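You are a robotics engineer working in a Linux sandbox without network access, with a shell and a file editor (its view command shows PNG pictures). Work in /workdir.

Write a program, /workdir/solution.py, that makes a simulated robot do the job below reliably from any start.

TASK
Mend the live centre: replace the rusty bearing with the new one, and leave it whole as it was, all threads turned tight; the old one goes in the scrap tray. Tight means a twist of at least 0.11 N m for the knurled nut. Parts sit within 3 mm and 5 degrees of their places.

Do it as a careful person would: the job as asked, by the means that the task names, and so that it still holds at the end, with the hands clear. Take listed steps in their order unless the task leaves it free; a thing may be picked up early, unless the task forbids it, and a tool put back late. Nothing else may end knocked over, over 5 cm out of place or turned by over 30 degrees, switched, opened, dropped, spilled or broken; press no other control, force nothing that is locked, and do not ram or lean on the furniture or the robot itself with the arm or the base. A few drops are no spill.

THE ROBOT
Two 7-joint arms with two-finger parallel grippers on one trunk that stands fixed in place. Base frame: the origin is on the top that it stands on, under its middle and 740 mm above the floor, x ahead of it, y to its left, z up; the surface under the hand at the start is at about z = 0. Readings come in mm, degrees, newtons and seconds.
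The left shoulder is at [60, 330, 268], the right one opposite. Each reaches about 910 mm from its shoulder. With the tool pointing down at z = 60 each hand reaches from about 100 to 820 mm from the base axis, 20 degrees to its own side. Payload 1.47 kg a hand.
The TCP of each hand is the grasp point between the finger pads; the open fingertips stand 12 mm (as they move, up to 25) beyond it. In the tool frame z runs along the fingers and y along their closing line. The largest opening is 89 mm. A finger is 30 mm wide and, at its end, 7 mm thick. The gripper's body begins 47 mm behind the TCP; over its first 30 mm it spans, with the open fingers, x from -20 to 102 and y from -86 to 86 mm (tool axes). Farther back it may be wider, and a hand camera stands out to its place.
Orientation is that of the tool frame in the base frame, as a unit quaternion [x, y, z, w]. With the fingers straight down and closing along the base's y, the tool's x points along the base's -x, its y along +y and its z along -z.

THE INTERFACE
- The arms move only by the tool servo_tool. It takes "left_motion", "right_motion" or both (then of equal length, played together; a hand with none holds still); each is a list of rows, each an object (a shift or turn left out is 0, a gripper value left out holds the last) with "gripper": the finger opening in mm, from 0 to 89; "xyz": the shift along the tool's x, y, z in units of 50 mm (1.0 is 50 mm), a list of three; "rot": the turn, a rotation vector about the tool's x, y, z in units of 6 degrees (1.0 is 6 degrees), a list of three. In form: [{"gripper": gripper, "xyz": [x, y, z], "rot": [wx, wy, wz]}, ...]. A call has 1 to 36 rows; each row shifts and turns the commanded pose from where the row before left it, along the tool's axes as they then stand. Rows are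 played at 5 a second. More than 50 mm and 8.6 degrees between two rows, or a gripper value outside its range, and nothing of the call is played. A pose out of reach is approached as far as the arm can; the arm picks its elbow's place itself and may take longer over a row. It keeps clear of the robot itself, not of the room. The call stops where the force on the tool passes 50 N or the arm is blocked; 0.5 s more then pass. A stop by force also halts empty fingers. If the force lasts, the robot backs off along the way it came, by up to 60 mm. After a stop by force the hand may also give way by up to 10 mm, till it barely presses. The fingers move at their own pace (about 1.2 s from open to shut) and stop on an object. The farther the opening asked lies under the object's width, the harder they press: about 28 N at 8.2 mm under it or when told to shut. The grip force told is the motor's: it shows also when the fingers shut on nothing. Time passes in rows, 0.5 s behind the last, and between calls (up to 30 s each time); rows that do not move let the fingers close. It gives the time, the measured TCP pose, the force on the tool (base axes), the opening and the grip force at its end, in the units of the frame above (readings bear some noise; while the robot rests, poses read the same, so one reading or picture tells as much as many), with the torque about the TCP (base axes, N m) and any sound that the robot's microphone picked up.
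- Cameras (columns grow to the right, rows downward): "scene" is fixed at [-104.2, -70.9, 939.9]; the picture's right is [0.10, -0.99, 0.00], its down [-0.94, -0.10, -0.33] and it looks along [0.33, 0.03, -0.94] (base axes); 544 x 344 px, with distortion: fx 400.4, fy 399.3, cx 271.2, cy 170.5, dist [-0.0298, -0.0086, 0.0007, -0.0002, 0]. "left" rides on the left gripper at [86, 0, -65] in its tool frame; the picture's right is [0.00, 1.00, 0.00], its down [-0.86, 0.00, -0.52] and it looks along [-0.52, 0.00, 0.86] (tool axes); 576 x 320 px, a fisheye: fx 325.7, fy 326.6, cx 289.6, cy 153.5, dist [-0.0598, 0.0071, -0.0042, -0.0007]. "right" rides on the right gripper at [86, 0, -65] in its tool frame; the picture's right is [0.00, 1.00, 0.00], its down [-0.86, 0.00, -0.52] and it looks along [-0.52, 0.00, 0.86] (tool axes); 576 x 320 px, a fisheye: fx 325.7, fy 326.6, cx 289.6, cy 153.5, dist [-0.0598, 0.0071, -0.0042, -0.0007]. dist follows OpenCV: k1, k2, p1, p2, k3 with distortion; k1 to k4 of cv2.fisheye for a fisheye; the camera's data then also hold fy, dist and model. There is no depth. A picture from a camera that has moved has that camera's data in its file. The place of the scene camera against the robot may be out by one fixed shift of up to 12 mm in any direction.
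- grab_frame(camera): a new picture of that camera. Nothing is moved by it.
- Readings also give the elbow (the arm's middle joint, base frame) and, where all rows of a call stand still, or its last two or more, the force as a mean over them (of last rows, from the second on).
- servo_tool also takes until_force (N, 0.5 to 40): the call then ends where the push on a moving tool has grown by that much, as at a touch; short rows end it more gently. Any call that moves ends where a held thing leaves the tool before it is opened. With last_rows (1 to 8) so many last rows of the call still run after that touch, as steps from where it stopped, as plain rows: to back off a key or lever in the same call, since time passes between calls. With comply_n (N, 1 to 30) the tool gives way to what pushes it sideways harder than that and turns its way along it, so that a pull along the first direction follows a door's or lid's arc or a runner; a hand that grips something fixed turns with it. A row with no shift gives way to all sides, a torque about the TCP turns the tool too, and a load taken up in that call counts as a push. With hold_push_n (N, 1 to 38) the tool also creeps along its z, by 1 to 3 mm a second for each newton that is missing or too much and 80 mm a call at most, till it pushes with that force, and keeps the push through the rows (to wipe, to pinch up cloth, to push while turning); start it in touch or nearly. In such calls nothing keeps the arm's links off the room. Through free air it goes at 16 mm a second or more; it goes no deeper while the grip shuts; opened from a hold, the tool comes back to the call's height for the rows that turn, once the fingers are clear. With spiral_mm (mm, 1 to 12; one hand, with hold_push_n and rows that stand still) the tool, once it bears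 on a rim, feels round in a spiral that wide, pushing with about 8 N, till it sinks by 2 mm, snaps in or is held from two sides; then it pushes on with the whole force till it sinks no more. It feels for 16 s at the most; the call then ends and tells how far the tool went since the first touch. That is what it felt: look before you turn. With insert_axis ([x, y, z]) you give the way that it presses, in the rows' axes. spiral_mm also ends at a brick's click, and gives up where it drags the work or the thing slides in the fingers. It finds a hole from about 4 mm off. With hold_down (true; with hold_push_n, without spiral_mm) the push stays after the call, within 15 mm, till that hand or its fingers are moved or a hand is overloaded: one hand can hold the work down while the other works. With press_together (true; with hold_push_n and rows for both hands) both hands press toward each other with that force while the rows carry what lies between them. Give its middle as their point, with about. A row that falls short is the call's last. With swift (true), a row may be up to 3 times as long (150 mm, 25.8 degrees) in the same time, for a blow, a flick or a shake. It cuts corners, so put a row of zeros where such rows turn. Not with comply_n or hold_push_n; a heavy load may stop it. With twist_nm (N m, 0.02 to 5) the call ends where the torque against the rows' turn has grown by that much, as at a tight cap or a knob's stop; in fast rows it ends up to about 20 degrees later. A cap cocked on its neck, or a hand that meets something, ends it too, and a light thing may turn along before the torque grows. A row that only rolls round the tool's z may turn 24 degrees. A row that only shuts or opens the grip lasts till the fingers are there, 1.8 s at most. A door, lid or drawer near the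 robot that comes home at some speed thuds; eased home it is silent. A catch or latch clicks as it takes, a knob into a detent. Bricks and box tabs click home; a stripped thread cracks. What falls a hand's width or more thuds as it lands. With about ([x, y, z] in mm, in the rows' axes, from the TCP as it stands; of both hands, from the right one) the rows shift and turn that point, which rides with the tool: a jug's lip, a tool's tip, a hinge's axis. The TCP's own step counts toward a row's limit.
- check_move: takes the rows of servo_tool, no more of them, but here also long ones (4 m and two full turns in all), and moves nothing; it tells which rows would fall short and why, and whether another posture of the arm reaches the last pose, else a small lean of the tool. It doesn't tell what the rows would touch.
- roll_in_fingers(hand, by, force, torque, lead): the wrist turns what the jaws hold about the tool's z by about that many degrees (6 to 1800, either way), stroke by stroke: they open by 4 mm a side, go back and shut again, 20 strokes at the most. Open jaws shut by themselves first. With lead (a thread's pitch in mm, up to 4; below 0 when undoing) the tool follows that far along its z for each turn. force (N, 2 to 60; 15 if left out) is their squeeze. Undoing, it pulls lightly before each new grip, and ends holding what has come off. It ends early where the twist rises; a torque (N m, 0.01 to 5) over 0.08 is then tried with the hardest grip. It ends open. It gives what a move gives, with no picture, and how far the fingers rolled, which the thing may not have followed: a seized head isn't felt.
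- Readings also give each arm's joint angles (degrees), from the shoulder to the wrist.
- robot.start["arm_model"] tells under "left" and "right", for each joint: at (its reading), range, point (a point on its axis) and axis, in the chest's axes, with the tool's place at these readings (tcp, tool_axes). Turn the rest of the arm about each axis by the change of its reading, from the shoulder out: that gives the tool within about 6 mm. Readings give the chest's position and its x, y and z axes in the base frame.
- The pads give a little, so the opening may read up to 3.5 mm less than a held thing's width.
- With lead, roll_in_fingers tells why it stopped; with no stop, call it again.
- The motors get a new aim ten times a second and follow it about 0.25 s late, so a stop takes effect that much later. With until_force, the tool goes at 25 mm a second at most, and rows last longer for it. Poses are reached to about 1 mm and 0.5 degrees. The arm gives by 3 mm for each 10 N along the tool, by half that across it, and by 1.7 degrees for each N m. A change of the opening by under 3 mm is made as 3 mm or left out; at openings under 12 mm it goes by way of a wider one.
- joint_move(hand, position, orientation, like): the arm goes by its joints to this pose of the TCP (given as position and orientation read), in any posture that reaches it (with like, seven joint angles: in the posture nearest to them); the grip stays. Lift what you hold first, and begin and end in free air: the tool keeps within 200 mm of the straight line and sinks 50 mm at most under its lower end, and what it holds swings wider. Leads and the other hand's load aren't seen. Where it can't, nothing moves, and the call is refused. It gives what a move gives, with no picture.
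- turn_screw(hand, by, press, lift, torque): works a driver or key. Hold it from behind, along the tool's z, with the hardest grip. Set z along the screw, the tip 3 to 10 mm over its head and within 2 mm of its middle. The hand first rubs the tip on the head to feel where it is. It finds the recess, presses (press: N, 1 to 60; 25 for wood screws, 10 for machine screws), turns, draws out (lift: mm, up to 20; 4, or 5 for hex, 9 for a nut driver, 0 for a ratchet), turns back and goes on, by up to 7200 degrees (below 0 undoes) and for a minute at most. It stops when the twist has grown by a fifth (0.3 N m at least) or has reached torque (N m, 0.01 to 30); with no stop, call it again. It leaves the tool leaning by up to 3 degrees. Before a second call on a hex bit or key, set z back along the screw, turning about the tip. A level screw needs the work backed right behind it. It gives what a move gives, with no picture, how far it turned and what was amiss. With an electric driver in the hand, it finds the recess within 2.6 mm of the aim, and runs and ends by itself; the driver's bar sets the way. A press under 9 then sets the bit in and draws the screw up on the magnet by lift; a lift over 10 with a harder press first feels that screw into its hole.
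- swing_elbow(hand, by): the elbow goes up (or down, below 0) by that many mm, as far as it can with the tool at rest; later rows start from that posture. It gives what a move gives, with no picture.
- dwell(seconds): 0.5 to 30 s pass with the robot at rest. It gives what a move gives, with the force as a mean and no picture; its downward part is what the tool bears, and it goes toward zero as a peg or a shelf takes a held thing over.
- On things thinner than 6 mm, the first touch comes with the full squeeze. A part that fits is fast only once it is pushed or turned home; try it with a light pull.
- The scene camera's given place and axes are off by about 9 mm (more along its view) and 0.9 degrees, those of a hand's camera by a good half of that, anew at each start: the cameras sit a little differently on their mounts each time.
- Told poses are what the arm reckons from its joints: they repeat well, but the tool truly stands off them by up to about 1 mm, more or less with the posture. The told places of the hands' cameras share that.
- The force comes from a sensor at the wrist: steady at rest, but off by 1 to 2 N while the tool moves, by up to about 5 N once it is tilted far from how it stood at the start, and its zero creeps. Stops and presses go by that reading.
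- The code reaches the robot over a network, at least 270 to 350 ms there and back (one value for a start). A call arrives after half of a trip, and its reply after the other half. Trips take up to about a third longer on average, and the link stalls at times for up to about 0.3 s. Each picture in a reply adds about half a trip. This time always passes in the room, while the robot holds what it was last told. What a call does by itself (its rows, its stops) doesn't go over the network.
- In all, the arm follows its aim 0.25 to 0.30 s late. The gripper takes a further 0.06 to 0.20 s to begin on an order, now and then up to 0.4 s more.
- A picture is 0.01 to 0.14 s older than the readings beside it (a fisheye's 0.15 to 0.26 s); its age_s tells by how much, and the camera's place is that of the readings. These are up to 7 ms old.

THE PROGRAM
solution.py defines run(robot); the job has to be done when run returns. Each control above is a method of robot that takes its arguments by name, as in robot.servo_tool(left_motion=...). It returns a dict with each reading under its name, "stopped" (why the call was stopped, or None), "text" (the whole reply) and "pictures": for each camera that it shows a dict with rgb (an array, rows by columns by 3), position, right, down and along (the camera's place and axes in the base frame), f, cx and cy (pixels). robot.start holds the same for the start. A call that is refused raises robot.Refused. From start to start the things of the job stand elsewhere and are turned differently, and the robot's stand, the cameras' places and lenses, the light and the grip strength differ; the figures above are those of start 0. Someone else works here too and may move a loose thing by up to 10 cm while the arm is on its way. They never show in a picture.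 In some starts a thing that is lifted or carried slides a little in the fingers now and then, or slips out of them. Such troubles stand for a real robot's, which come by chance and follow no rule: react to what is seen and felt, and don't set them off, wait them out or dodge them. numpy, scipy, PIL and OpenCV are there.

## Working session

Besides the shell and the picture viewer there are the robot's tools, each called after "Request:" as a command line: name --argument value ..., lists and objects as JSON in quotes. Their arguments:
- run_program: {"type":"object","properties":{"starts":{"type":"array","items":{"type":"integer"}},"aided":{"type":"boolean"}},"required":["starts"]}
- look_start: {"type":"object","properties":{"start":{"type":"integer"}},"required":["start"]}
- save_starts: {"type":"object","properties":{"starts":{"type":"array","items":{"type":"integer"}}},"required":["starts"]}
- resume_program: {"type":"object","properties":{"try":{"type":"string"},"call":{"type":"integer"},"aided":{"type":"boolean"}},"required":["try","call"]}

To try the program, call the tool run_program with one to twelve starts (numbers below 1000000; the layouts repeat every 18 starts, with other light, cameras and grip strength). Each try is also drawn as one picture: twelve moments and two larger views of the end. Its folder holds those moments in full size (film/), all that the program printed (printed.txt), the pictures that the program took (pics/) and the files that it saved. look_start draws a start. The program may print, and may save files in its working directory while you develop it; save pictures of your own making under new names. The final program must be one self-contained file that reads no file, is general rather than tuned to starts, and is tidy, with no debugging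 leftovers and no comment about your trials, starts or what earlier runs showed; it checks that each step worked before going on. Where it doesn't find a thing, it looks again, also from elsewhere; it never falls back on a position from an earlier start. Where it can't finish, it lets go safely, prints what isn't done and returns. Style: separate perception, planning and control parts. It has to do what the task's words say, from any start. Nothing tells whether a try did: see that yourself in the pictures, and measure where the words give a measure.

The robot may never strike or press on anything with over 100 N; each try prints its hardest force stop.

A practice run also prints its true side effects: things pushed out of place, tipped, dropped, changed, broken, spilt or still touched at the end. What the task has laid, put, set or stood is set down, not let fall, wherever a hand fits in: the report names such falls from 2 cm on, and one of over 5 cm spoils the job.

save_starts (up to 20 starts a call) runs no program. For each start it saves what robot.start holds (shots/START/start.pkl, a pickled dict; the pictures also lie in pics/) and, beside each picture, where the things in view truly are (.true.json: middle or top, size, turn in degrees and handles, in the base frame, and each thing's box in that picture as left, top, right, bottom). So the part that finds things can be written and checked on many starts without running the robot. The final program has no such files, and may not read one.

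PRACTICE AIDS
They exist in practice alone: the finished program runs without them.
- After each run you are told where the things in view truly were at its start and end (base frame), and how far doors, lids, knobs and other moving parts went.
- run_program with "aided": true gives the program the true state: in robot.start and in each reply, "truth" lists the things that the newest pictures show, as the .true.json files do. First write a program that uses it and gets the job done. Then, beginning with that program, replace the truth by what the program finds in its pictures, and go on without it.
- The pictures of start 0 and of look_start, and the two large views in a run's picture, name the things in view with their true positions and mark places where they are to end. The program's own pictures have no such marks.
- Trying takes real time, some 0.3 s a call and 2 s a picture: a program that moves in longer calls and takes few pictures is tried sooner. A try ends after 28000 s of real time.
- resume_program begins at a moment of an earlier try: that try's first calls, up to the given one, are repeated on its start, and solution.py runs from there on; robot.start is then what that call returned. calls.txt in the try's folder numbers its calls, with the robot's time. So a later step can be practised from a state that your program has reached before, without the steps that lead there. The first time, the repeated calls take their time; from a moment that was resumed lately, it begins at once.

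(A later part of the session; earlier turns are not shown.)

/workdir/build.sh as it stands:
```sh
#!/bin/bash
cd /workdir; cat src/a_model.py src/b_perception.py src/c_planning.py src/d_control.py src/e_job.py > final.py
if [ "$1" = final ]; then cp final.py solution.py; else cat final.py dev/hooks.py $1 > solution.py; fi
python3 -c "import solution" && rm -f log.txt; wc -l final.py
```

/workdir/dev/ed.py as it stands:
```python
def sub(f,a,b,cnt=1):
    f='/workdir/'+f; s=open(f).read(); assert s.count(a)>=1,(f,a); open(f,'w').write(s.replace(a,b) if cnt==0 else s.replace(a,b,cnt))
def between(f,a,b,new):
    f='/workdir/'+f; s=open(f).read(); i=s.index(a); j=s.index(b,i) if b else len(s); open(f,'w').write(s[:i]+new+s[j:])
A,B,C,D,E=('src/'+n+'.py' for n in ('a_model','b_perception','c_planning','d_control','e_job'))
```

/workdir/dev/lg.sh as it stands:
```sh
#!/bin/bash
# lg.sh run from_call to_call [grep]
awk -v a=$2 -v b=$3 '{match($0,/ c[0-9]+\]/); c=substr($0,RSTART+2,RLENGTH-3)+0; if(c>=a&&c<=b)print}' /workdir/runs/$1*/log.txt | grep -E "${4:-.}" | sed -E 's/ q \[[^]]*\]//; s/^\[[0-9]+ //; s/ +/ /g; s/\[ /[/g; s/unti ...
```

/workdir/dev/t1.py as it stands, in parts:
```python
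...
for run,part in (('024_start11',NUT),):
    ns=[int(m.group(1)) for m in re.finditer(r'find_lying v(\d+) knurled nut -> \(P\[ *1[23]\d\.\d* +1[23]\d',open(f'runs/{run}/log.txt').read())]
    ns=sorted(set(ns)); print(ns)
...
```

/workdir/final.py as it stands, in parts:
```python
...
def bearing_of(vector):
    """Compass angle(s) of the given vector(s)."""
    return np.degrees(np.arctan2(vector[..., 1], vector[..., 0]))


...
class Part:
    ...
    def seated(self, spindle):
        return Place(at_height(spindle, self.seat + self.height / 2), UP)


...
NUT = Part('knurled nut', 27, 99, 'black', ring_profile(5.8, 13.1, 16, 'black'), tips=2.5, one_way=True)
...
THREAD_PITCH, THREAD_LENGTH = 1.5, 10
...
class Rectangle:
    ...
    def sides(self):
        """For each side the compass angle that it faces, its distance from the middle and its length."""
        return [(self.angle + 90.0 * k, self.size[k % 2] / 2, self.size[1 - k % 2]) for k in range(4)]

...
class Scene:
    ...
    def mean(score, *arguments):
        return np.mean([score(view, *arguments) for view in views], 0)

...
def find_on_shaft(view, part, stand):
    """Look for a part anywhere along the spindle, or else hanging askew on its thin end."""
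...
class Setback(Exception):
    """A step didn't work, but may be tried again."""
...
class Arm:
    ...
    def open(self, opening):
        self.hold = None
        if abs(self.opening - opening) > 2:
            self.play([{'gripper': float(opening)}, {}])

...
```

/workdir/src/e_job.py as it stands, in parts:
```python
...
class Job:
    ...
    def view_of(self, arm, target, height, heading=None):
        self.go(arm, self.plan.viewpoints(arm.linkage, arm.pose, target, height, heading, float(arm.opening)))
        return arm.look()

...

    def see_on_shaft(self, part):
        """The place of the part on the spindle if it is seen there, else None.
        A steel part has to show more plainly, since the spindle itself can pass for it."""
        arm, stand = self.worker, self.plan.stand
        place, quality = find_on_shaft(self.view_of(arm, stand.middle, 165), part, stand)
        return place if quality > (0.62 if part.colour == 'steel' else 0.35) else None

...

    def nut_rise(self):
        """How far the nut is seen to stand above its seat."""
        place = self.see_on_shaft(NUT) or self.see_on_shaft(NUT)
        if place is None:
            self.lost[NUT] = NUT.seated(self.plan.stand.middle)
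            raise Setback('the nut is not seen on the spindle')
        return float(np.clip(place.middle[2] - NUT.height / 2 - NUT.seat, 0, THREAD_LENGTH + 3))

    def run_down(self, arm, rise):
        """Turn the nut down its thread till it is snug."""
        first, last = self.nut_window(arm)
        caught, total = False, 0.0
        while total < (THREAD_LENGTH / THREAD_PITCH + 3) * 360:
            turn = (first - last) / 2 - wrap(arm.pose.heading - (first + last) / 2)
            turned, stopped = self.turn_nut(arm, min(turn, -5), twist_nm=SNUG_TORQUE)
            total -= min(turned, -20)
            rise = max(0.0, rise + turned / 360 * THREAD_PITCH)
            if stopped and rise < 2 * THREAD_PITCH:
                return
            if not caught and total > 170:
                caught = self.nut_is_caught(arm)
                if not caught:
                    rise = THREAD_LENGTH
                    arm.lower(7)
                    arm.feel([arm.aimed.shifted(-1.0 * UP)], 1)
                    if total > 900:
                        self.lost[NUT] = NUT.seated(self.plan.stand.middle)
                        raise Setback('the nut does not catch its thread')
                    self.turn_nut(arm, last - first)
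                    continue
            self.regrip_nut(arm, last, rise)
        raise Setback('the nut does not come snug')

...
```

```bash
cd /workdir; for r in runs/043* runs/040* runs/039*; do echo -n "$(basename $r): "; grep "find_on_shaft.*knurled" $r/log.txt | sed 's/.*find_on_shaft //; s/knurled nut -> //; s/ [0-9.]*s$//' | tr '\n' '|'; echo; done | cut -c1-330
```

```text
043_start300: v18 (P[226.   40.8 107.6]t1@-108 0.68) TRUE[225.0, 40.0, 107.0]t0|v73 (P[226.   40.4 107.8]t1@-87 0.76) TRUE[225.0, 40.0, 107.0]t0|
043_start301: v18 (P[175.6 289.4 106.8]t1@-161 0.90) TRUE[175.0, 290.0, 107.0]t0|v66 (P[176.5 289.9 107.8]t1@-142 0.86) TRUE[175.0, 290.0, 107.0]t0|
043_start302: v18 (P[225.1  89.8 109. ]t1@-123 0.73) TRUE[225.0, 90.0, 107.0]t0|v72 (P[224.5  89.6 108.7]t1@-80 0.79) TRUE[225.0, 90.0, 107.0]t0|
043_start303: v18 (P[ 224.3 -160.6  107.7]t0@44 0.72) TRUE[225.0, -160.0, 107.0]t0|v91 (P[ 225.3 -161.2  109.5]t1@-101 0.75) TRUE[225.0, -160.0, 107.0]t0|v92 (P[ 224.6 -160.9  108.3]t0@132 0.77) TRUE[225.0, -160.0, 107.0]t0|v93 (P[ 223.8 -159.7  106.8]t1@104 0.81) TRUE[225.0, -160.0, 107.0]t0|
043_start304: v18 (P[224.3 141.7 107.3]t1@136 0.59) TRUE[225.0, 140.0, 107.0]t0|v78 (P[224.9 140.9 106.6]t1@-98 0.76) TRUE[225.0, 140.0, 107.0]t0|
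043_start305: v18 (P[175.5 -10.4 107.8]t1@110 0.87) TRUE[175.0, -10.0, 107.0]t0|v69 (P[175.2 -10.  107. ]t1@116 0.77) TRUE[175.0, -10.0, 107.0]t0|
043_start306: v18 (P[224.2  42.1 106.9]t0@87 0.76) TRUE[225.0, 40.0, 107.0]t0|v66 (P[224.7  40.9 106.4]t1@-93 0.72) TRUE[225.0, 40.0, 107.0]t0|
043_start307: v18 (P[ 175.3 -110.7  107.6]t1@-102 0.70) TRUE[175.0, -110.0, 107.0]t0|v71 (P[ 175.7 -110.9  108.2]t0@-52 0.77) TRUE[175.0, -110.0, 107.0]t0|
043_start308: v18 (P[330.2 293.  107.6]t1@157 0.83) TRUE[329.0, 293.0, 107.0]t0|v78 (P[330.1 293.2 107.5]t0@-8 0.67) TRUE[329.0, 293.0, 107.0]t0|
043_start309: v18 (P[224.8 139.8 107. ]t1@57 0.59) TRUE[225.0, 140.0, 107.0]t0|v75 (P[225.5 141.  110.2]t1@-120 0.59) TRUE[225.0, 140.0, 107.0]t0|v76 (P[224.7 139.9 107.8]t1@-96 0.59) TRUE[225.0, 140.0, 107.0]t0|v77 (P[224.8 139.  107.2]t1@-70 0.71) TRUE[225.0, 140.0, 107.0]t0|
043_start310: v18 (P[225.1 138.7 107.1]t1@-93 0.74) TRUE[225.0, 140.0, 107.0]t0|v82 (P[224.7 138.9 106.6]t1@-105 0.69) TRUE[225.0, 140.0, 107.0]t0|
043_start311: v18 (P[224.7  41.7 108.4]t1@-103 0.83) TRUE[225.0, 40.0, 107.0]t0|v80 (P[224.   41.  107.4]t1@-68 0.82) TRUE[225.0, 40.0, 107.0]t0|
040_start121: v18 (P[174.2 290.2 107. ]t1@170 0.92) TRUE[175.0, 290.0, 107.0]t0|v69 (P[174.4 290.5 107.1]t1@171 0.86) TRUE[175.0, 290.0, 107.0]t0|
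040_start49: v18 (P[175.7 290.8 107.4]t1@-180 0.91) TRUE[175.0, 290.0, 107.0]t0|v72 (P[175.4 290.7 107.6]t1@-158 0.94) TRUE[175.0, 290.0, 107.0]t0|
039_start118: v18 (P[ 224.4 -260.3  107.2]t1@92 0.91) TRUE[225.0, -260.0, 107.0]t0|v77 (P[ 225.4 -260.9  108.1]t0@79 0.72) TRUE[225.0, -260.0, 107.0]t0|
039_start119: v18 (P[174.8 290.4 107.6]t1@164 0.91) TRUE[175.0, 290.0, 107.0]t0|v72 (P[174.3 290.6 107. ]t1@177 0.89) TRUE[175.0, 290.0, 107.0]t0|
039_start120: v18 (P[224.6  41.5 108.6]t1@-144 0.76) TRUE[225.0, 40.0, 107.0]t0|v99 (P[223.9  40.8 107.1]t1@-119 0.75) TRUE[225.0, 40.0, 107.0]t0|
039_start121: 
039_start122: v18 (P[225.7  92.4 109. ]t1@-112 0.77) TRUE[225.0, 90.0, 107.0]t0|v74 (P[224.9  91.2 107.4]t0@-19 0.68) TRUE[225.0, 90.0, 107.0]t0|
039_start124: v18 (P[226.1 140.  106.9]t1@-101 0.80) TRUE[225.0, 140.0, 107.0]t0|v78 (P[226.3 140.8 107.9]t1@-103 0.79) TRUE[225.0, 140.0, 107.0]t0|
039_start127: v18 (P[ 175.2 -110.7  108.3]t0@47 0.76) TRUE[175.0, -110.0, 107.0]t0|v67 (P[ 174.6 -109.7  107.1]t1@69 0.81) TRUE[175.0, -110.0, 107.0]t0|
039_start128: v18 (P[330.  292.7 108.3]t1@140 0.86) TRUE[329.0, 293.0, 107.0]t0|v77 (P[330.  293.2 107.7]t1@136 0.75) TRUE[329.0, 293.0, 107.0]t0|
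039_start133: v18 (P[175.9 192.4 107.7]t1@-172 0.81) TRUE[175.0, 190.0, 107.0]t0|v81 (P[174.8 191.3 106.4]t1@-123 0.74) TRUE[175.0, 190.0, 107.0]t0|
039_start134: v18 (P[174.8 -10.  107.5]t0@125 0.78) TRUE[175.0, -10.0, 107.0]t0|v76 (P[174.3  -9.4 106.6]t1@95 0.80) TRUE[175.0, -10.0, 107.0]t0|
```

```bash
cd /workdir; cat > /tmp/e3.py <<'EOF'
exec(open('/workdir/dev/ed.py').read())
sub(E,"    def see_on_shaft(self, part):","    def see_on_shaft(self, part, heading=None):")
sub(E,"find_on_shaft(self.view_of(arm, stand.middle, 165), part, stand)","find_on_shaft(self.view_of(arm, stand.middle, 165, heading), part, stand)")
between(E,"    def nut_rise(self):","    def run_down(",'''    def nut_rise(self):
        """How far the nut stands above its seat, as seen from two sides."""
        arm, spindle = self.worker, self.plan.stand.middle
        outward = float(bearing_of(spindle - arm.linkage.shoulder))
        places = [self.see_on_shaft(NUT, outward + twist) for twist in arm.winding * np.array([70, -70])]
        heights = [place.middle[2] for place in places if place]
        if not heights:
            self.lost[NUT] = NUT.seated(spindle)
            raise Setback('the nut is not seen on the spindle')
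        return float(np.clip(np.mean(heights) - NUT.seated(spindle).middle[2], 0, THREAD_LENGTH + 3))

''')
EOF
python3 /tmp/e3.py; ./build.sh final; python3 dev/lint.py 120; ./build.sh
```

```text
2228 final.py
long fn lift_off 38
over120 0 over130 0 max 120
2228 final.py
```

Request:
run_program --starts '[312,313,314,315,316,317,319,321,326,327,335,337]' --aided true

```text
start 312: the program ran to its end; ended at 1102 s after 433 calls; force stops 0; side effects: none; picture: runs/044_start312/film.png
truly, at the start (base frame, mm): new bearing middle [257.0, -306.0, 6.0], turned -106.0 degrees; steel cone middle [225.0, -160.0, 74.0], turned -90.0 degrees; knurled nut middle [225.0, -160.0, 107.0], turned -90.0 degrees; centre scrap top [235.0, -494.0, 4.0], turned -68.0 degrees; leaflet middle [519.0, -186.0, 133.0], turned -109.0 degrees; scrap tray middle [235.0, -494.0, 14.0], turned -68.0 degrees; tool box lid middle [619.0, 310.0, 167.0], turned to -0.0 degrees (shut 0.0, open 105.0); bearing box middle [580.0, -490.0, 11.0], turned -104.0 degrees; tool box middle [620.0, 310.0, 62.0], turned -88.0 degrees
truly, at the end (base frame, mm): steel cone middle [225.0, -160.0, 74.0], turned -90.0 degrees; knurled nut middle [225.0, -160.0, 107.0], turned -69.0 degrees; rusty bearing middle [238.0, -494.0, 10.0], turned -156.0 degrees; centre scrap top [235.0, -494.0, 4.0], turned -68.0 degrees; scrap tray middle [235.0, -494.0, 14.0], turned -68.0 degrees
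truly, parts that move: tool box lid turns from 0 (shut) to 105 (open) degrees: -0 at the start, -0 to -0 on the way, -0 at the end
[1066 c417] The nut was turned tight with 0.37 N m.
[1094 c431] The live centre is mended and the rusty bearing lies in the scrap tray.

start 313: the program ran to its end; ended at 1090 s after 442 calls; force stops 0; side effects: none; picture: runs/044_start313/film.png
truly, at the start (base frame, mm): new bearing middle [133.0, 88.0, 6.0], turned 27.0 degrees; steel cone middle [175.0, 190.0, 74.0], turned -90.0 degrees; knurled nut middle [175.0, 190.0, 107.0], turned -90.0 degrees; centre scrap top [143.0, -121.0, 4.0], turned -62.0 degrees; leaflet middle [527.0, 205.0, 133.0], turned -72.0 degrees; tool box lid middle [569.0, 660.0, 167.0], turned to -0.0 degrees (shut 0.0, open 105.0); bearing box middle [530.0, -140.0, 11.0], turned -104.0 degrees
truly, at the end (base frame, mm): new bearing middle [175.0, 190.0, 56.0], turned 3.0 degrees; steel cone middle [175.0, 190.0, 74.0], turned -90.0 degrees; knurled nut middle [175.0, 190.0, 107.0], turned 2.0 degrees; rusty bearing middle [144.0, -114.0, 10.0], turned -117.0 degrees; centre scrap top [143.0, -121.0, 4.0], turned -62.0 degrees; scrap tray middle [143.0, -121.0, 14.0], turned -62.0 degrees
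truly, parts that move: tool box lid turns from 0 (shut) to 105 (open) degrees: -0 at the start, -0 to -0 on the way, -0 at the end
[1074 c435] The nut was turned tight with 0.23 N m.
[1082 c440] The live centre is mended and the rusty bearing lies in the scrap tray.

start 314: the program ran to its end; ended at 1011 s after 380 calls; force stops 0; side effects: none; picture: runs/044_start314/film.png
truly, at the start (base frame, mm): new bearing middle [246.0, 41.0, 6.0], turned 122.0 degrees; steel cone middle [175.0, -10.0, 74.0], turned -90.0 degrees; knurled nut middle [175.0, -10.0, 107.0], turned -90.0 degrees; centre scrap top [261.0, -264.0, 4.0], turned 21.0 degrees; leaflet middle [520.0, -30.0, 133.0], turned -106.0 degrees; scrap tray middle [261.0, -264.0, 14.0], turned 21.0 degrees; bearing box middle [530.0, -340.0, 11.0], turned -104.0 degrees
truly, at the end (base frame, mm): steel cone middle [175.0, -10.0, 74.0], turned -86.0 degrees; knurled nut middle [175.0, -10.0, 107.0], turned -56.0 degrees; rusty bearing middle [261.0, -264.0, 10.0], turned -90.0 degrees; centre scrap top [261.0, -264.0, 4.0], turned 21.0 degrees; leaflet middle [520.0, -30.0, 133.0], turned -106.0 degrees
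[994 c373] The nut was turned tight with 0.21 N m.
[1002 c378] The live centre is mended and the rusty bearing lies in the scrap tray.

start 315: the program ran to its end; ended at 1159 s after 504 calls; force stops 0; side effects: none; picture: runs/044_start315/film.png
truly, at the start (base frame, mm): new bearing middle [280.0, -100.0, 6.0], turned -91.0 degrees; steel cone middle [225.0, 40.0, 74.0], turned -90.0 degrees; knurled nut middle [225.0, 40.0, 107.0], turned -90.0 degrees; centre scrap top [251.0, -226.0, 4.0], turned -118.0 degrees; leaflet middle [509.0, 47.0, 133.0], turned -79.0 degrees; scrap tray middle [251.0, -226.0, 14.0], turned -118.0 degrees; bearing box middle [580.0, -290.0, 11.0], turned -104.0 degrees
truly, at the end (base frame, mm): new bearing middle [225.0, 40.0, 56.0], turned -38.0 degrees; steel cone middle [225.0, 41.0, 74.0], turned -90.0 degrees; knurled nut middle [225.0, 40.0, 107.0], turned -69.0 degrees; rusty bearing middle [256.0, -217.0, 10.0], turned -169.0 degrees; centre scrap top [251.0, -226.0, 4.0], turned -119.0 degrees; bearing box middle [580.0, -290.0, 11.0], turned -104.0 degrees; scrap tray middle [251.0, -226.0, 14.0], turned -119.0 degrees
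truly, parts that move: tool box lid turns from 0 (shut) to 105 (open) degrees: -0 at the start, -0 to -0 on the way, -0 at the end
[656 c312] Trying to fit the new bearing: the new bearing does not go down the spindle.
[1144 c497] The nut was turned tight with 0.21 N m.
[1151 c502] The live centre is mended and the rusty bearing lies in the scrap tray.

start 316: the program ran to its end; ended at 1216 s after 492 calls; force stops 0; side effects: none; picture: runs/044_start316/film.png
truly, at the start (base frame, mm): new bearing middle [294.0, -291.0, 6.0], turned 95.0 degrees; steel cone middle [225.0, -260.0, 74.0], turned -90.0 degrees; knurled nut middle [225.0, -260.0, 107.0], turned -90.0 degrees; centre scrap top [186.0, -540.0, 4.0], turned -72.0 degrees; leaflet middle [484.0, -253.0, 133.0], turned -94.0 degrees; scrap tray middle [186.0, -540.0, 14.0], turned -72.0 degrees; tool box lid middle [619.0, 210.0, 167.0], turned to -0.0 degrees (shut 0.0, open 105.0)
truly, at the end (base frame, mm): steel cone middle [225.0, -260.0, 74.0], turned -84.0 degrees; knurled nut middle [225.0, -260.0, 107.0], turned 63.0 degrees; rusty bearing middle [183.0, -541.0, 10.0], turned -145.0 degrees; centre scrap top [186.0, -540.0, 4.0], turned -72.0 degrees; leaflet middle [484.0, -253.0, 133.0], turned -94.0 degrees
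truly, parts that move: tool box lid turns from 0 (shut) to 105 (open) degrees: -0 at the start, -0 to -0 on the way, -0 at the end
[602 c250] Trying to lay the rusty bearing in the scrap tray: the fingers shut to 18 mm, not on the rusty bearing.
[1178 c474] The nut was turned tight with 0.20 N m.
[1208 c490] The live centre is mended and the rusty bearing lies in the scrap tray.

start 317: the program ran to its end; ended at 1356 s after 626 calls; force stops 0; side effects: none; picture: runs/044_start317/film.png
truly, at the start (base frame, mm): new bearing middle [286.0, 268.0, 6.0], turned -162.0 degrees; steel cone middle [175.0, 290.0, 74.0], turned -90.0 degrees; knurled nut middle [175.0, 290.0, 107.0], turned -90.0 degrees; centre scrap top [211.0, 85.0, 4.0], turned 147.0 degrees; bearing box middle [530.0, -40.0, 11.0], turned -104.0 degrees; leaflet middle [462.0, 300.0, 133.0], turned -95.0 degrees; tool box lid middle [569.0, 760.0, 167.0], turned to -0.0 degrees (shut 0.0, open 105.0); scrap tray middle [211.0, 85.0, 14.0], turned 147.0 degrees
truly, at the end (base frame, mm): new bearing middle [175.0, 290.0, 56.0], turned 72.0 degrees; steel cone middle [175.0, 291.0, 74.0], turned -85.0 degrees; knurled nut middle [175.0, 290.0, 107.0], turned -75.0 degrees; rusty bearing middle [212.0, 86.0, 10.0], turned -49.0 degrees; centre scrap top [211.0, 85.0, 4.0], turned 147.0 degrees; bearing box middle [530.0, -40.0, 11.0], turned -104.0 degrees
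truly, parts that move: tool box lid turns from 0 (shut) to 105 (open) degrees: -0 at the start, -0 to -0 on the way, -0 at the end
[1341 c619] The nut was turned tight with 0.21 N m.
[1348 c624] The live centre is mended and the rusty bearing lies in the scrap tray.

start 319: the program ran to its end; ended at 1309 s after 590 calls; force stops 0; side effects: none; picture: runs/044_start319/film.png
truly, at the start (base frame, mm): new bearing middle [247.0, 212.0, 6.0], turned 8.0 degrees; steel cone middle [175.0, 290.0, 74.0], turned -90.0 degrees; knurled nut middle [175.0, 290.0, 107.0], turned -90.0 degrees; centre scrap top [195.0, 71.0, 4.0], turned 26.0 degrees; leaflet middle [480.0, 233.0, 133.0], turned -93.0 degrees; bearing box middle [530.0, -40.0, 11.0], turned -104.0 degrees; tool box lid middle [569.0, 760.0, 167.0], turned to -0.0 degrees (shut 0.0, open 105.0); scrap tray middle [195.0, 71.0, 14.0], turned 26.0 degrees; tool box middle [570.0, 760.0, 62.0], turned -88.0 degrees
truly, at the end (base frame, mm): new bearing middle [175.0, 290.0, 56.0], turned -168.0 degrees; steel cone middle [175.0, 291.0, 74.0], turned -90.0 degrees; knurled nut middle [175.0, 290.0, 107.0], turned -132.0 degrees; rusty bearing middle [198.0, 72.0, 10.0], turned 12.0 degrees; centre scrap top [195.0, 71.0, 4.0], turned 26.0 degrees; scrap tray middle [195.0, 71.0, 14.0], turned 26.0 degrees
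truly, parts that move: tool box lid turns from 0 (shut) to 105 (open) degrees: -0 at the start, -0 to -0 on the way, -0 at the end
[1293 c583] The nut was turned tight with 0.21 N m.
[1301 c588] The live centre is mended and the rusty bearing lies in the scrap tray.

start 321: the program ran to its end; ended at 1193 s after 473 calls; force stops 0; side effects: none; picture: runs/044_start321/film.png
truly, at the start (base frame, mm): new bearing middle [126.0, -137.0, 6.0], turned -178.0 degrees; steel cone middle [225.0, -160.0, 74.0], turned -90.0 degrees; knurled nut middle [225.0, -160.0, 107.0], turned -90.0 degrees; centre scrap top [303.0, -335.0, 4.0], turned -158.0 degrees; bearing box middle [580.0, -490.0, 11.0], turned -104.0 degrees; leaflet middle [548.0, -207.0, 133.0], turned -79.0 degrees; scrap tray middle [303.0, -335.0, 14.0], turned -158.0 degrees
truly, at the end (base frame, mm): steel cone middle [225.0, -160.0, 74.0], turned -89.0 degrees; knurled nut middle [225.0, -160.0, 107.0], turned -64.0 degrees; rusty bearing middle [304.0, -335.0, 10.0], turned -169.0 degrees; centre scrap top [303.0, -335.0, 4.0], turned -158.0 degrees; scrap tray middle [303.0, -335.0, 14.0], turned -158.0 degrees; leaflet middle [548.0, -207.0, 133.0], turned -79.0 degrees; bearing box middle [580.0, -490.0, 11.0], turned -104.0 degrees
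[422 c160] Trying to take off the brass sleeve: the brass sleeve slipped out of the fingers.
[1153 c455] The nut was turned tight with 0.26 N m.
[1185 c471] The live centre is mended and the rusty bearing lies in the scrap tray.

start 326: the program ran to its end; ended at 1114 s after 433 calls; force stops 0; side effects: none; picture: runs/044_start326/film.png
truly, at the start (base frame, mm): new bearing middle [379.0, 218.0, 6.0], turned -165.0 degrees; steel cone middle [329.0, 293.0, 74.0], turned -135.0 degrees; knurled nut middle [329.0, 293.0, 107.0], turned -135.0 degrees; centre scrap top [116.0, 138.0, 4.0], turned 111.0 degrees; leaflet middle [518.0, 144.0, 133.0], turned -138.0 degrees; bearing box middle [346.0, -191.0, 11.0], turned -149.0 degrees
truly, at the end (base frame, mm): steel cone middle [329.0, 293.0, 74.0], turned -134.0 degrees; knurled nut middle [329.0, 293.0, 107.0], turned 68.0 degrees; rusty bearing middle [122.0, 124.0, 10.0], turned -137.0 degrees; centre scrap top [116.0, 138.0, 4.0], turned 111.0 degrees; bearing box middle [346.0, -191.0, 11.0], turned -149.0 degrees; leaflet middle [518.0, 144.0, 133.0], turned -138.0 degrees
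[1035 c396] The nut was turned tight with 0.23 N m.
[1106 c431] The live centre is mended and the rusty bearing lies in the scrap tray.

start 327: the program ran to its end; ended at 1027 s after 412 calls; force stops 0; side effects: none; picture: runs/044_start327/film.png
truly, at the start (base frame, mm): new bearing middle [230.0, 3.0, 6.0], turned -69.0 degrees; steel cone middle [225.0, 140.0, 74.0], turned -90.0 degrees; knurled nut middle [225.0, 140.0, 107.0], turned -90.0 degrees; centre scrap top [115.0, -139.0, 4.0], turned -68.0 degrees; leaflet middle [536.0, 105.0, 133.0], turned -72.0 degrees; bearing box middle [580.0, -190.0, 11.0], turned -104.0 degrees; scrap tray middle [115.0, -139.0, 14.0], turned -68.0 degrees
truly, at the end (base frame, mm): steel cone middle [225.0, 140.0, 74.0], turned -90.0 degrees; knurled nut middle [225.0, 140.0, 107.0], turned -69.0 degrees; rusty bearing middle [129.0, -120.0, 10.0], turned -140.0 degrees; centre scrap top [115.0, -139.0, 4.0], turned -68.0 degrees; leaflet middle [536.0, 105.0, 133.0], turned -72.0 degrees
[944 c374] The nut was turned tight with 0.20 N m.
[1017 c410] The live centre is mended and the rusty bearing lies in the scrap tray.

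start 335: the program ran to its end; ended at 1442 s after 631 calls; force stops 0; side effects: none; picture: runs/044_start335/film.png
truly, at the start (base frame, mm): new bearing middle [286.0, 268.0, 6.0], turned -162.0 degrees; steel cone middle [175.0, 290.0, 74.0], turned -90.0 degrees; knurled nut middle [175.0, 290.0, 107.0], turned -90.0 degrees; centre scrap top [211.0, 85.0, 4.0], turned 147.0 degrees; leaflet middle [462.0, 300.0, 133.0], turned -95.0 degrees; bearing box middle [530.0, -40.0, 11.0], turned -104.0 degrees; scrap tray middle [211.0, 85.0, 14.0], turned 147.0 degrees; tool box lid middle [569.0, 760.0, 167.0], turned to -0.0 degrees (shut 0.0, open 105.0)
truly, at the end (base frame, mm): new bearing middle [175.0, 290.0, 56.0], turned 83.0 degrees; steel cone middle [175.0, 290.0, 74.0], turned -104.0 degrees; knurled nut middle [175.0, 290.0, 107.0], turned -133.0 degrees; rusty bearing middle [212.0, 85.0, 10.0], turned -48.0 degrees; centre scrap top [211.0, 85.0, 4.0], turned 147.0 degrees; scrap tray middle [211.0, 85.0, 14.0], turned 147.0 degrees
truly, parts that move: tool box lid turns from 0 (shut) to 105 (open) degrees: -0 at the start, -0 to -0 on the way, -0 at the end
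[538 c241] Trying to take off the steel cone: the steel cone slipped out of the fingers.
[1426 c624] The nut was turned tight with 0.19 N m.
[1434 c629] The live centre is mended and the rusty bearing lies in the scrap tray.

start 337: the program ran to its end; ended at 1371 s after 615 calls; force stops 0; side effects: none; picture: runs/044_start337/film.png
truly, at the start (base frame, mm): new bearing middle [247.0, 212.0, 6.0], turned 8.0 degrees; steel cone middle [175.0, 290.0, 74.0], turned -90.0 degrees; knurled nut middle [175.0, 290.0, 107.0], turned -90.0 degrees; centre scrap top [195.0, 71.0, 4.0], turned 26.0 degrees; bearing box middle [530.0, -40.0, 11.0], turned -104.0 degrees; leaflet middle [480.0, 233.0, 133.0], turned -93.0 degrees; scrap tray middle [195.0, 71.0, 14.0], turned 26.0 degrees; tool box lid middle [569.0, 760.0, 167.0], turned to -0.0 degrees (shut 0.0, open 105.0)
truly, at the end (base frame, mm): new bearing middle [175.0, 290.0, 56.0], turned -154.0 degrees; steel cone middle [175.0, 290.0, 74.0], turned -95.0 degrees; knurled nut middle [175.0, 290.0, 107.0], turned -150.0 degrees; rusty bearing middle [195.0, 68.0, 10.0], turned 11.0 degrees; centre scrap top [195.0, 71.0, 4.0], turned 26.0 degrees; bearing box middle [530.0, -40.0, 11.0], turned -104.0 degrees; scrap tray middle [195.0, 71.0, 14.0], turned 26.0 degrees
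truly, parts that move: tool box lid turns from 0 (shut) to 105 (open) degrees: -0 at the start, -0 to -0 on the way, -0 at the end
[713 c329] Trying to fit the new bearing: the fingers shut to 18 mm, not on the new bearing.
[1355 c608] The nut was turned tight with 0.29 N m.
[1363 c613] The live centre is mended and the rusty bearing lies in the scrap tray.
```

```bash
cd /workdir; for r in runs/044*; do echo -n "$(basename $r): "; grep "= nut_rise" $r/log.txt | sed 's/.*-> //; s/ *[0-9.]*s$//' | tr '\n' '|'; done; echo; W=150 dev/lg.sh 044_start315 236 312 | awk 'NR<=14 || /find_in_hand|thread_on|!!|align/ || NR%9==0' | head -48
```

```text
044_start312: 0.48|044_start313: 0.95|044_start314: 1.34|044_start315: 1.17|044_start316: 0.79|044_start317: 0.00|044_start319: 0.00|044_start321: 1.77|044_start326: 0.52|044_start327: 1.82|044_start335: 0.34|044_start337: 0.31|
c236] r 4 [224.9 39.2 114.9] h66 l0.0 F [-0.5 -1.3 2.2] Tz -0.01 op 31.1 
c237] r 4 [224.8 39.1 114.9] h66 l0.1 F [2.1 2.5 -3.3] Tz -0.01 op 31.1 
c238] r 36 {'uf': 3.0} [224.5 39.2 114.3] h66 l0.0 F [1. 0.7 -0.5] Tz -0.01 op 31.1 STOP4 force on the to 
c239] = find_in_hand v53 -> (H[0.2 0. 21.5]u-0.4s[-0. -1. 21.5]u-0.7 0.78) TRUE[225.0, 40.0, 94.0]t4inhand[0.9 0.1 20.3]
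c240] r 4 [224.4 39.1 114.3] h66 l0.1 F [2. 1.5 -1.3] Tz -0.01 op 31.1 
c241] r 4 [224.5 39.2 114.5] h66 l0.0 F [1. 0.8 -2.8] Tz -0.01 op 31.1 
c242] r 36 {'uf': 3.0} [224.5 39.2 114.5] h66 l0.0 F [0.3 -0.6 -0.4] Tz -0.01 op 31.1 STOP3 force on the to 
c243] = find_in_hand v54 -> (H[0.2 0. 21.5]u-0.4s[-0. -1. 21.5]u-0.7 0.77) TRUE[225.0, 40.0, 94.0]t4inhand[0.9 0.1 20.5]
c244] r 4 [224.6 39.2 114.3] h66 l0.0 F [0. -1. 2.2] Tz -0.01 op 31.1 
c245] r 4 [224.6 39.1 114.2] h66 l0.1 F [-0.3 2.5 -2.5] Tz -0.01 op 31.1 
c246] r 36 {'uf': 3.0} [224.6 39.1 113.9] h66 l0.0 F [0.2 1. -0.4] Tz -0.01 op 31.1 STOP3 force on the to 
c247] = find_in_hand v55 -> (H[0.2 0. 21.5]u-0.4s[-0. -1. 21.5]u-0.7 0.75) TRUE[225.0, 40.0, 94.0]t4inhand[1. -0.1 19.9]
c248] r 4 [224.7 39.1 113.9] h66 l-0.1 F [-0.1 2.7 0.6] Tz -0.01 op 31.1 
c249] r 4 [224.7 39.2 113.9] h66 l-0.4 F [0.2 1. -2.7] Tz -0.01 op 31.1 
c251] = find_in_hand v56 -> (H[0.2 0. 21.5]u-0.4s[-0. -1. 21.5]u-0.7 0.75) TRUE[225.0, 40.0, 94.0]t4inhand[0.9 -0. 19.9]
c253] r 4 [224.6 39.2 113.8] h66 l-0.3 F [2.2 2.6 -3.1] Tz -0.02 op 31.1 
c255] = find_in_hand v57 -> (H[0.2 0. 21.5]u-0.4s[-0. -1. 21.5]u-0.7 0.77) TRUE[225.0, 40.0, 93.0]t4inhand[0.8 -0.3 20.7]
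c259] = find_in_hand v58 -> (H[0.2 0. 21.5]u-0.4s[-0. -1. 21.5]u-0.7 0.77) TRUE[225.0, 40.0, 93.0]t4inhand[0.9 -0.3 20.6]
c262] r 36 {'uf': 3.0} [224.9 39.2 113.3] h66 l-0.4 F [0.7 0.4 -0.1] Tz -0.02 op 31.1 STOP3 force on the to 
c263] = find_in_hand v59 -> (H[0.2 0. 21.5]u-0.4s[-0. -1. 21.5]u-0.7 0.78) TRUE[225.0, 40.0, 93.0]t4inhand[0.9 -0.2 20.3]
c267] = find_in_hand v60 -> (H[0.2 0. 21.5]u-0.4s[-0. -1. 21.5]u-0.7 0.81) TRUE[225.0, 40.0, 93.0]t3inhand[0.8 -0.2 19.8]
c271] = find_in_hand v61 -> (H[0.2 0. 21.5]u-0.4s[-0. -1. 21.5]u-0.7 0.85) TRUE[225.0, 40.0, 92.0]t3inhand[0.8 -0.2 20.5]
c275] = find_in_hand v62 -> (H[0.2 0. 21.5]u-0.4s[-0. -1. 21.5]u-0.7 0.90) TRUE[225.0, 40.0, 92.0]t3inhand[0.8 -0.2 20.3]
c279] = find_in_hand v63 -> (H[0.2 0. 21.5]u-0.4s[-0. -1. 21.5]u-0.7 0.84) TRUE[225.0, 40.0, 92.0]t3inhand[0.9 -0.1 19.7]
c280] r 4 [224.7 39.1 111.8] h66 l-0.3 F [1.9 1.7 -1.1] Tz -0.02 op 31.1 
c283] = find_in_hand v64 -> (H[0.2 0. 21.5]u-0.4s[-0. -1. 21.5]u-0.7 0.82) TRUE[225.0, 40.0, 92.0]t3inhand[0.9 -0.2 19.7]
c287] = find_in_hand v65 -> (H[0.2 0. 21.5]u-0.4s[-0. -1. 21.5]u-0.7 0.88) TRUE[225.0, 40.0, 91.0]t3inhand[0.8 -0.1 20.6]
c289] r 4 [224.7 39.1 112.3] h66 l0.0 F [1.3 3. -1.5] Tz -0.02 op 31.1 
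c291] = find_in_hand v66 -> (H[0.2 0. 21.5]u-0.4s[-0. -1. 21.5]u-0.7 0.73) TRUE[225.0, 40.0, 89.0]t3inhand[0.9 -0. 19.8]
c295] = find_in_hand v67 -> (H[0.2 0. 21.5]u-0.4s[-0. -1. 21.5]u-0.7 0.78) TRUE[225.0, 40.0, 88.0]t3inhand[0.7 -0.2 20.1]
c298] = find_in_hand v68 -> (H[0.2 0. 21.5]u-0.4s[-0. -1. 21.5]u-0.7 0.78) TRUE[225.0, 40.0, 87.0]t3inhand[0.9 -0.3 20.2]
c301] = find_in_hand v69 -> (H[0.2 0. 21.5]u-0.4s[-0. -1. 21.5]u-0.7 0.80) TRUE[225.0, 40.0, 86.0]t3inhand[1. -0.1 20.4]
c306] > set_down right [309. -91.7 27.5]h40l-0
c307] = find_in_hand v70 -> (H[0.2 0. 24.2]u-0.4s[-0. -1. 24.2]u0.5 0.87) TRUE[309.0, -92.0, 65.0]t2inhand[0.6 -0.2 23.6]
c312] !! Trying to fit the new bearing: the new bearing does not go down the spindle.
c312] > pick new bearing right
```

```bash
cd /workdir; ./build.sh final; python3 dev/lint.py 120; cp solution.py dev/solution_v3.py; rm -rf dev/src_bak5; cp -r src dev/src_bak5; grep -c "practice hooks" solution.py; tail -5 solution.py; md5sum solution.py
```

```text
2228 final.py
long fn lift_off 38
over120 0 over130 0 max 120
0
        return best


def run(robot):
    Job(robot).run()
8e33b2e7ccef1be8146dabcfb474968e  solution.py
```

Request:
run_program --starts '[400,401,402,403,404,405,406,407,408]'

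```text
start 400: the program ran to its end; ended at 966 s after 370 calls; force stops 0; side effects: none; picture: runs/045_start400/film.png
truly, at the start (base frame, mm): new bearing middle [379.0, 67.0, 6.0], turned -155.0 degrees; steel cone middle [225.0, 140.0, 74.0], turned -90.0 degrees; knurled nut middle [225.0, 140.0, 107.0], turned -90.0 degrees; centre scrap top [165.0, -41.0, 4.0], turned -85.0 degrees; leaflet middle [577.0, 88.0, 133.0], turned -100.0 degrees; tool box lid middle [619.0, 610.0, 167.0], turned to -0.0 degrees (shut 0.0, open 105.0); bearing box middle [580.0, -190.0, 11.0], turned -104.0 degrees
truly, at the end (base frame, mm): new bearing middle [225.0, 140.0, 56.0], turned -130.0 degrees; steel cone middle [225.0, 140.0, 74.0], turned -90.0 degrees; knurled nut middle [225.0, 140.0, 107.0], turned -60.0 degrees; rusty bearing middle [167.0, -38.0, 10.0], turned -130.0 degrees; centre scrap top [165.0, -41.0, 4.0], turned -85.0 degrees; scrap tray middle [165.0, -41.0, 14.0], turned -85.0 degrees; leaflet middle [577.0, 88.0, 133.0], turned -100.0 degrees
truly, parts that move: tool box lid turns from 0 (shut) to 105 (open) degrees: -0 at the start, -0 to -0 on the way, -0 at the end
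The nut was turned tight with 0.20 N m.
The live centre is mended and the rusty bearing lies in the scrap tray.

start 401: the program ran to its end; ended at 927 s after 365 calls; force stops 0; side effects: none; picture: runs/045_start401/film.png
truly, at the start (base frame, mm): new bearing middle [318.0, 85.0, 6.0], turned 66.0 degrees; steel cone middle [225.0, 40.0, 74.0], turned -90.0 degrees; knurled nut middle [225.0, 40.0, 107.0], turned -90.0 degrees; centre scrap top [209.0, -151.0, 4.0], turned -67.0 degrees; leaflet middle [553.0, -1.0, 133.0], turned -76.0 degrees; scrap tray middle [209.0, -151.0, 14.0], turned -67.0 degrees; bearing box middle [580.0, -290.0, 11.0], turned -104.0 degrees
truly, at the end (base frame, mm): new bearing middle [225.0, 40.0, 56.0], turned 151.0 degrees; steel cone middle [225.0, 40.0, 74.0], turned -91.0 degrees; knurled nut middle [225.0, 40.0, 107.0], turned -172.0 degrees; rusty bearing middle [209.0, -151.0, 10.0], turned -106.0 degrees; centre scrap top [209.0, -151.0, 4.0], turned -67.0 degrees; leaflet middle [553.0, -1.0, 133.0], turned -76.0 degrees; scrap tray middle [209.0, -151.0, 14.0], turned -67.0 degrees
truly, parts that move: tool box lid turns from 0 (shut) to 105 (open) degrees: -0 at the start, -0 to -0 on the way, -0 at the end
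The nut was turned tight with 0.20 N m.
The live centre is mended and the rusty bearing lies in the scrap tray.

start 402: the program ran to its end; ended at 1143 s after 450 calls; force stops 0; side effects: none; picture: runs/045_start402/film.png
truly, at the start (base frame, mm): new bearing middle [257.0, -306.0, 6.0], turned -106.0 degrees; steel cone middle [225.0, -160.0, 74.0], turned -90.0 degrees; knurled nut middle [225.0, -160.0, 107.0], turned -90.0 degrees; centre scrap top [235.0, -495.0, 4.0], turned -68.0 degrees; leaflet middle [519.0, -186.0, 133.0], turned -109.0 degrees; scrap tray middle [235.0, -495.0, 14.0], turned -68.0 degrees; bearing box middle [580.0, -490.0, 11.0], turned -104.0 degrees
truly, at the end (base frame, mm): steel cone middle [225.0, -160.0, 74.0], turned -90.0 degrees; knurled nut middle [225.0, -160.0, 107.0], turned -65.0 degrees; rusty bearing middle [237.0, -495.0, 10.0], turned -160.0 degrees; centre scrap top [235.0, -495.0, 4.0], turned -68.0 degrees; scrap tray middle [235.0, -495.0, 14.0], turned -68.0 degrees; bearing box middle [580.0, -490.0, 11.0], turned -104.0 degrees
truly, parts that move: tool box lid turns from 0 (shut) to 105 (open) degrees: -0 at the start, -0 to -0 on the way, -0 at the end
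The nut was turned tight with 0.20 N m.
The live centre is mended and the rusty bearing lies in the scrap tray.

start 403: the program ran to its end; ended at 1099 s after 448 calls; force stops 0; side effects: none; picture: runs/045_start403/film.png
truly, at the start (base frame, mm): new bearing middle [133.0, 89.0, 6.0], turned 27.0 degrees; steel cone middle [175.0, 190.0, 74.0], turned -90.0 degrees; knurled nut middle [175.0, 190.0, 107.0], turned -90.0 degrees; centre scrap top [143.0, -121.0, 4.0], turned -62.0 degrees; tool box lid middle [569.0, 660.0, 167.0], turned to -0.0 degrees (shut 0.0, open 105.0); leaflet middle [527.0, 205.0, 133.0], turned -72.0 degrees; tool box middle [570.0, 660.0, 62.0], turned -88.0 degrees; bearing box middle [530.0, -140.0, 11.0], turned -104.0 degrees
truly, at the end (base frame, mm): steel cone middle [175.0, 190.0, 74.0], turned -90.0 degrees; knurled nut middle [175.0, 190.0, 107.0], turned -11.0 degrees; rusty bearing middle [144.0, -111.0, 10.0], turned -117.0 degrees; centre scrap top [143.0, -121.0, 4.0], turned -62.0 degrees; scrap tray middle [143.0, -121.0, 14.0], turned -62.0 degrees
truly, parts that move: tool box lid turns from 0 (shut) to 105 (open) degrees: -0 at the start, -0 to -0 on the way, -0 at the end
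The nut was turned tight with 0.27 N m.
The live centre is mended and the rusty bearing lies in the scrap tray.

start 404: the program ran to its end; ended at 967 s after 383 calls; force stops 0; side effects: none; picture: runs/045_start404/film.png
truly, at the start (base frame, mm): new bearing middle [246.0, 41.0, 6.0], turned 122.0 degrees; steel cone middle [175.0, -10.0, 74.0], turned -90.0 degrees; knurled nut middle [175.0, -10.0, 107.0], turned -90.0 degrees; centre scrap top [261.0, -264.0, 4.0], turned 21.0 degrees; scrap tray middle [261.0, -264.0, 14.0], turned 21.0 degrees; leaflet middle [520.0, -30.0, 133.0], turned -106.0 degrees; bearing box middle [530.0, -340.0, 11.0], turned -104.0 degrees
truly, at the end (base frame, mm): steel cone middle [175.0, -9.0, 74.0], turned -91.0 degrees; knurled nut middle [175.0, -10.0, 107.0], turned -67.0 degrees; rusty bearing middle [262.0, -265.0, 10.0], turned -94.0 degrees; centre scrap top [261.0, -264.0, 4.0], turned 21.0 degrees; leaflet middle [520.0, -30.0, 133.0], turned -106.0 degrees
The nut was turned tight with 0.33 N m.
The live centre is mended and the rusty bearing lies in the scrap tray.

start 405: the program ran to its end; ended at 982 s after 384 calls; force stops 0; side effects: none; picture: runs/045_start405/film.png
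truly, at the start (base frame, mm): new bearing middle [280.0, -100.0, 6.0], turned -91.0 degrees; steel cone middle [225.0, 40.0, 74.0], turned -90.0 degrees; knurled nut middle [225.0, 40.0, 107.0], turned -90.0 degrees; centre scrap top [251.0, -226.0, 4.0], turned -118.0 degrees; leaflet middle [509.0, 47.0, 133.0], turned -79.0 degrees; scrap tray middle [251.0, -226.0, 14.0], turned -118.0 degrees
truly, at the end (base frame, mm): new bearing middle [225.0, 40.0, 56.0], turned -44.0 degrees; steel cone middle [225.0, 40.0, 74.0], turned -85.0 degrees; knurled nut middle [225.0, 40.0, 107.0], turned -66.0 degrees; rusty bearing middle [261.0, -221.0, 10.0], turned -165.0 degrees; centre scrap top [251.0, -226.0, 4.0], turned -118.0 degrees; leaflet middle [509.0, 47.0, 133.0], turned -79.0 degrees; scrap tray middle [251.0, -226.0, 14.0], turned -118.0 degrees
truly, parts that move: tool box lid turns from 0 (shut) to 105 (open) degrees: -0 at the start, -0 to -0 on the way, -0 at the end
The nut was turned tight with 0.20 N m.
The live centre is mended and the rusty bearing lies in the scrap tray.

start 406: the program ran to its end; ended at 1218 s after 498 calls; force stops 0; side effects: none; picture: runs/045_start406/film.png
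truly, at the start (base frame, mm): new bearing middle [294.0, -291.0, 6.0], turned 95.0 degrees; steel cone middle [225.0, -260.0, 74.0], turned -90.0 degrees; knurled nut middle [225.0, -260.0, 107.0], turned -90.0 degrees; centre scrap top [186.0, -540.0, 4.0], turned -72.0 degrees; leaflet middle [484.0, -253.0, 133.0], turned -94.0 degrees; scrap tray middle [186.0, -540.0, 14.0], turned -72.0 degrees; tool box lid middle [619.0, 210.0, 167.0], turned to -0.0 degrees (shut 0.0, open 105.0); bearing box middle [580.0, -590.0, 11.0], turned -104.0 degrees
truly, at the end (base frame, mm): steel cone middle [225.0, -260.0, 74.0], turned -89.0 degrees; knurled nut middle [225.0, -260.0, 107.0], turned -157.0 degrees; rusty bearing middle [187.0, -541.0, 10.0], turned -135.0 degrees; centre scrap top [186.0, -540.0, 4.0], turned -72.0 degrees; leaflet middle [484.0, -253.0, 133.0], turned -94.0 degrees
truly, parts that move: tool box lid turns from 0 (shut) to 105 (open) degrees: -0 at the start, -0 to -0 on the way, -0 at the end
Trying to screw the knurled nut tight: the knurled nut slipped out of the fingers.
The nut was turned tight with 0.20 N m.
The live centre is mended and the rusty bearing lies in the scrap tray.

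start 407: the program ran to its end; ended at 1254 s after 568 calls; force stops 0; side effects: none; picture: runs/045_start407/film.png
truly, at the start (base frame, mm): new bearing middle [286.0, 268.0, 6.0], turned -162.0 degrees; steel cone middle [175.0, 290.0, 74.0], turned -90.0 degrees; knurled nut middle [175.0, 290.0, 107.0], turned -90.0 degrees; centre scrap top [211.0, 85.0, 4.0], turned 147.0 degrees; bearing box middle [530.0, -40.0, 11.0], turned -104.0 degrees; leaflet middle [461.0, 300.0, 133.0], turned -95.0 degrees; scrap tray middle [211.0, 85.0, 14.0], turned 147.0 degrees; tool box lid middle [569.0, 760.0, 167.0], turned to -0.0 degrees (shut 0.0, open 105.0)
truly, at the end (base frame, mm): new bearing middle [175.0, 290.0, 56.0], turned 72.0 degrees; steel cone middle [174.0, 290.0, 74.0], turned -95.0 degrees; knurled nut middle [175.0, 290.0, 107.0], turned -129.0 degrees; rusty bearing middle [211.0, 83.0, 10.0], turned -39.0 degrees; centre scrap top [211.0, 85.0, 4.0], turned 147.0 degrees; scrap tray middle [211.0, 85.0, 14.0], turned 147.0 degrees
truly, parts that move: tool box lid turns from 0 (shut) to 105 (open) degrees: -0 at the start, -0 to -0 on the way, -0 at the end
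The nut was turned tight with 0.20 N m.
The live centre is mended and the rusty bearing lies in the scrap tray.

start 408: the program ran to its end; ended at 1000 s after 390 calls; force stops 0; side effects: none; picture: runs/045_start408/film.png
truly, at the start (base frame, mm): new bearing middle [122.0, 116.0, 6.0], turned 164.0 degrees; steel cone middle [225.0, 40.0, 74.0], turned -90.0 degrees; knurled nut middle [225.0, 40.0, 107.0], turned -90.0 degrees; centre scrap top [155.0, -110.0, 4.0], turned -86.0 degrees; leaflet middle [565.0, 32.0, 133.0], turned -86.0 degrees; scrap tray middle [155.0, -110.0, 14.0], turned -86.0 degrees; bearing box middle [580.0, -290.0, 11.0], turned -104.0 degrees
truly, at the end (base frame, mm): new bearing middle [225.0, 40.0, 56.0], turned -180.0 degrees; steel cone middle [225.0, 40.0, 74.0], turned -90.0 degrees; knurled nut middle [225.0, 40.0, 107.0], turned -64.0 degrees; rusty bearing middle [157.0, -110.0, 10.0], turned -127.0 degrees; centre scrap top [155.0, -110.0, 4.0], turned -86.0 degrees; leaflet middle [565.0, 32.0, 133.0], turned -86.0 degrees; scrap tray middle [155.0, -110.0, 14.0], turned -86.0 degrees
The nut was turned tight with 0.20 N m.
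The live centre is mended and the rusty bearing lies in the scrap tray.
```

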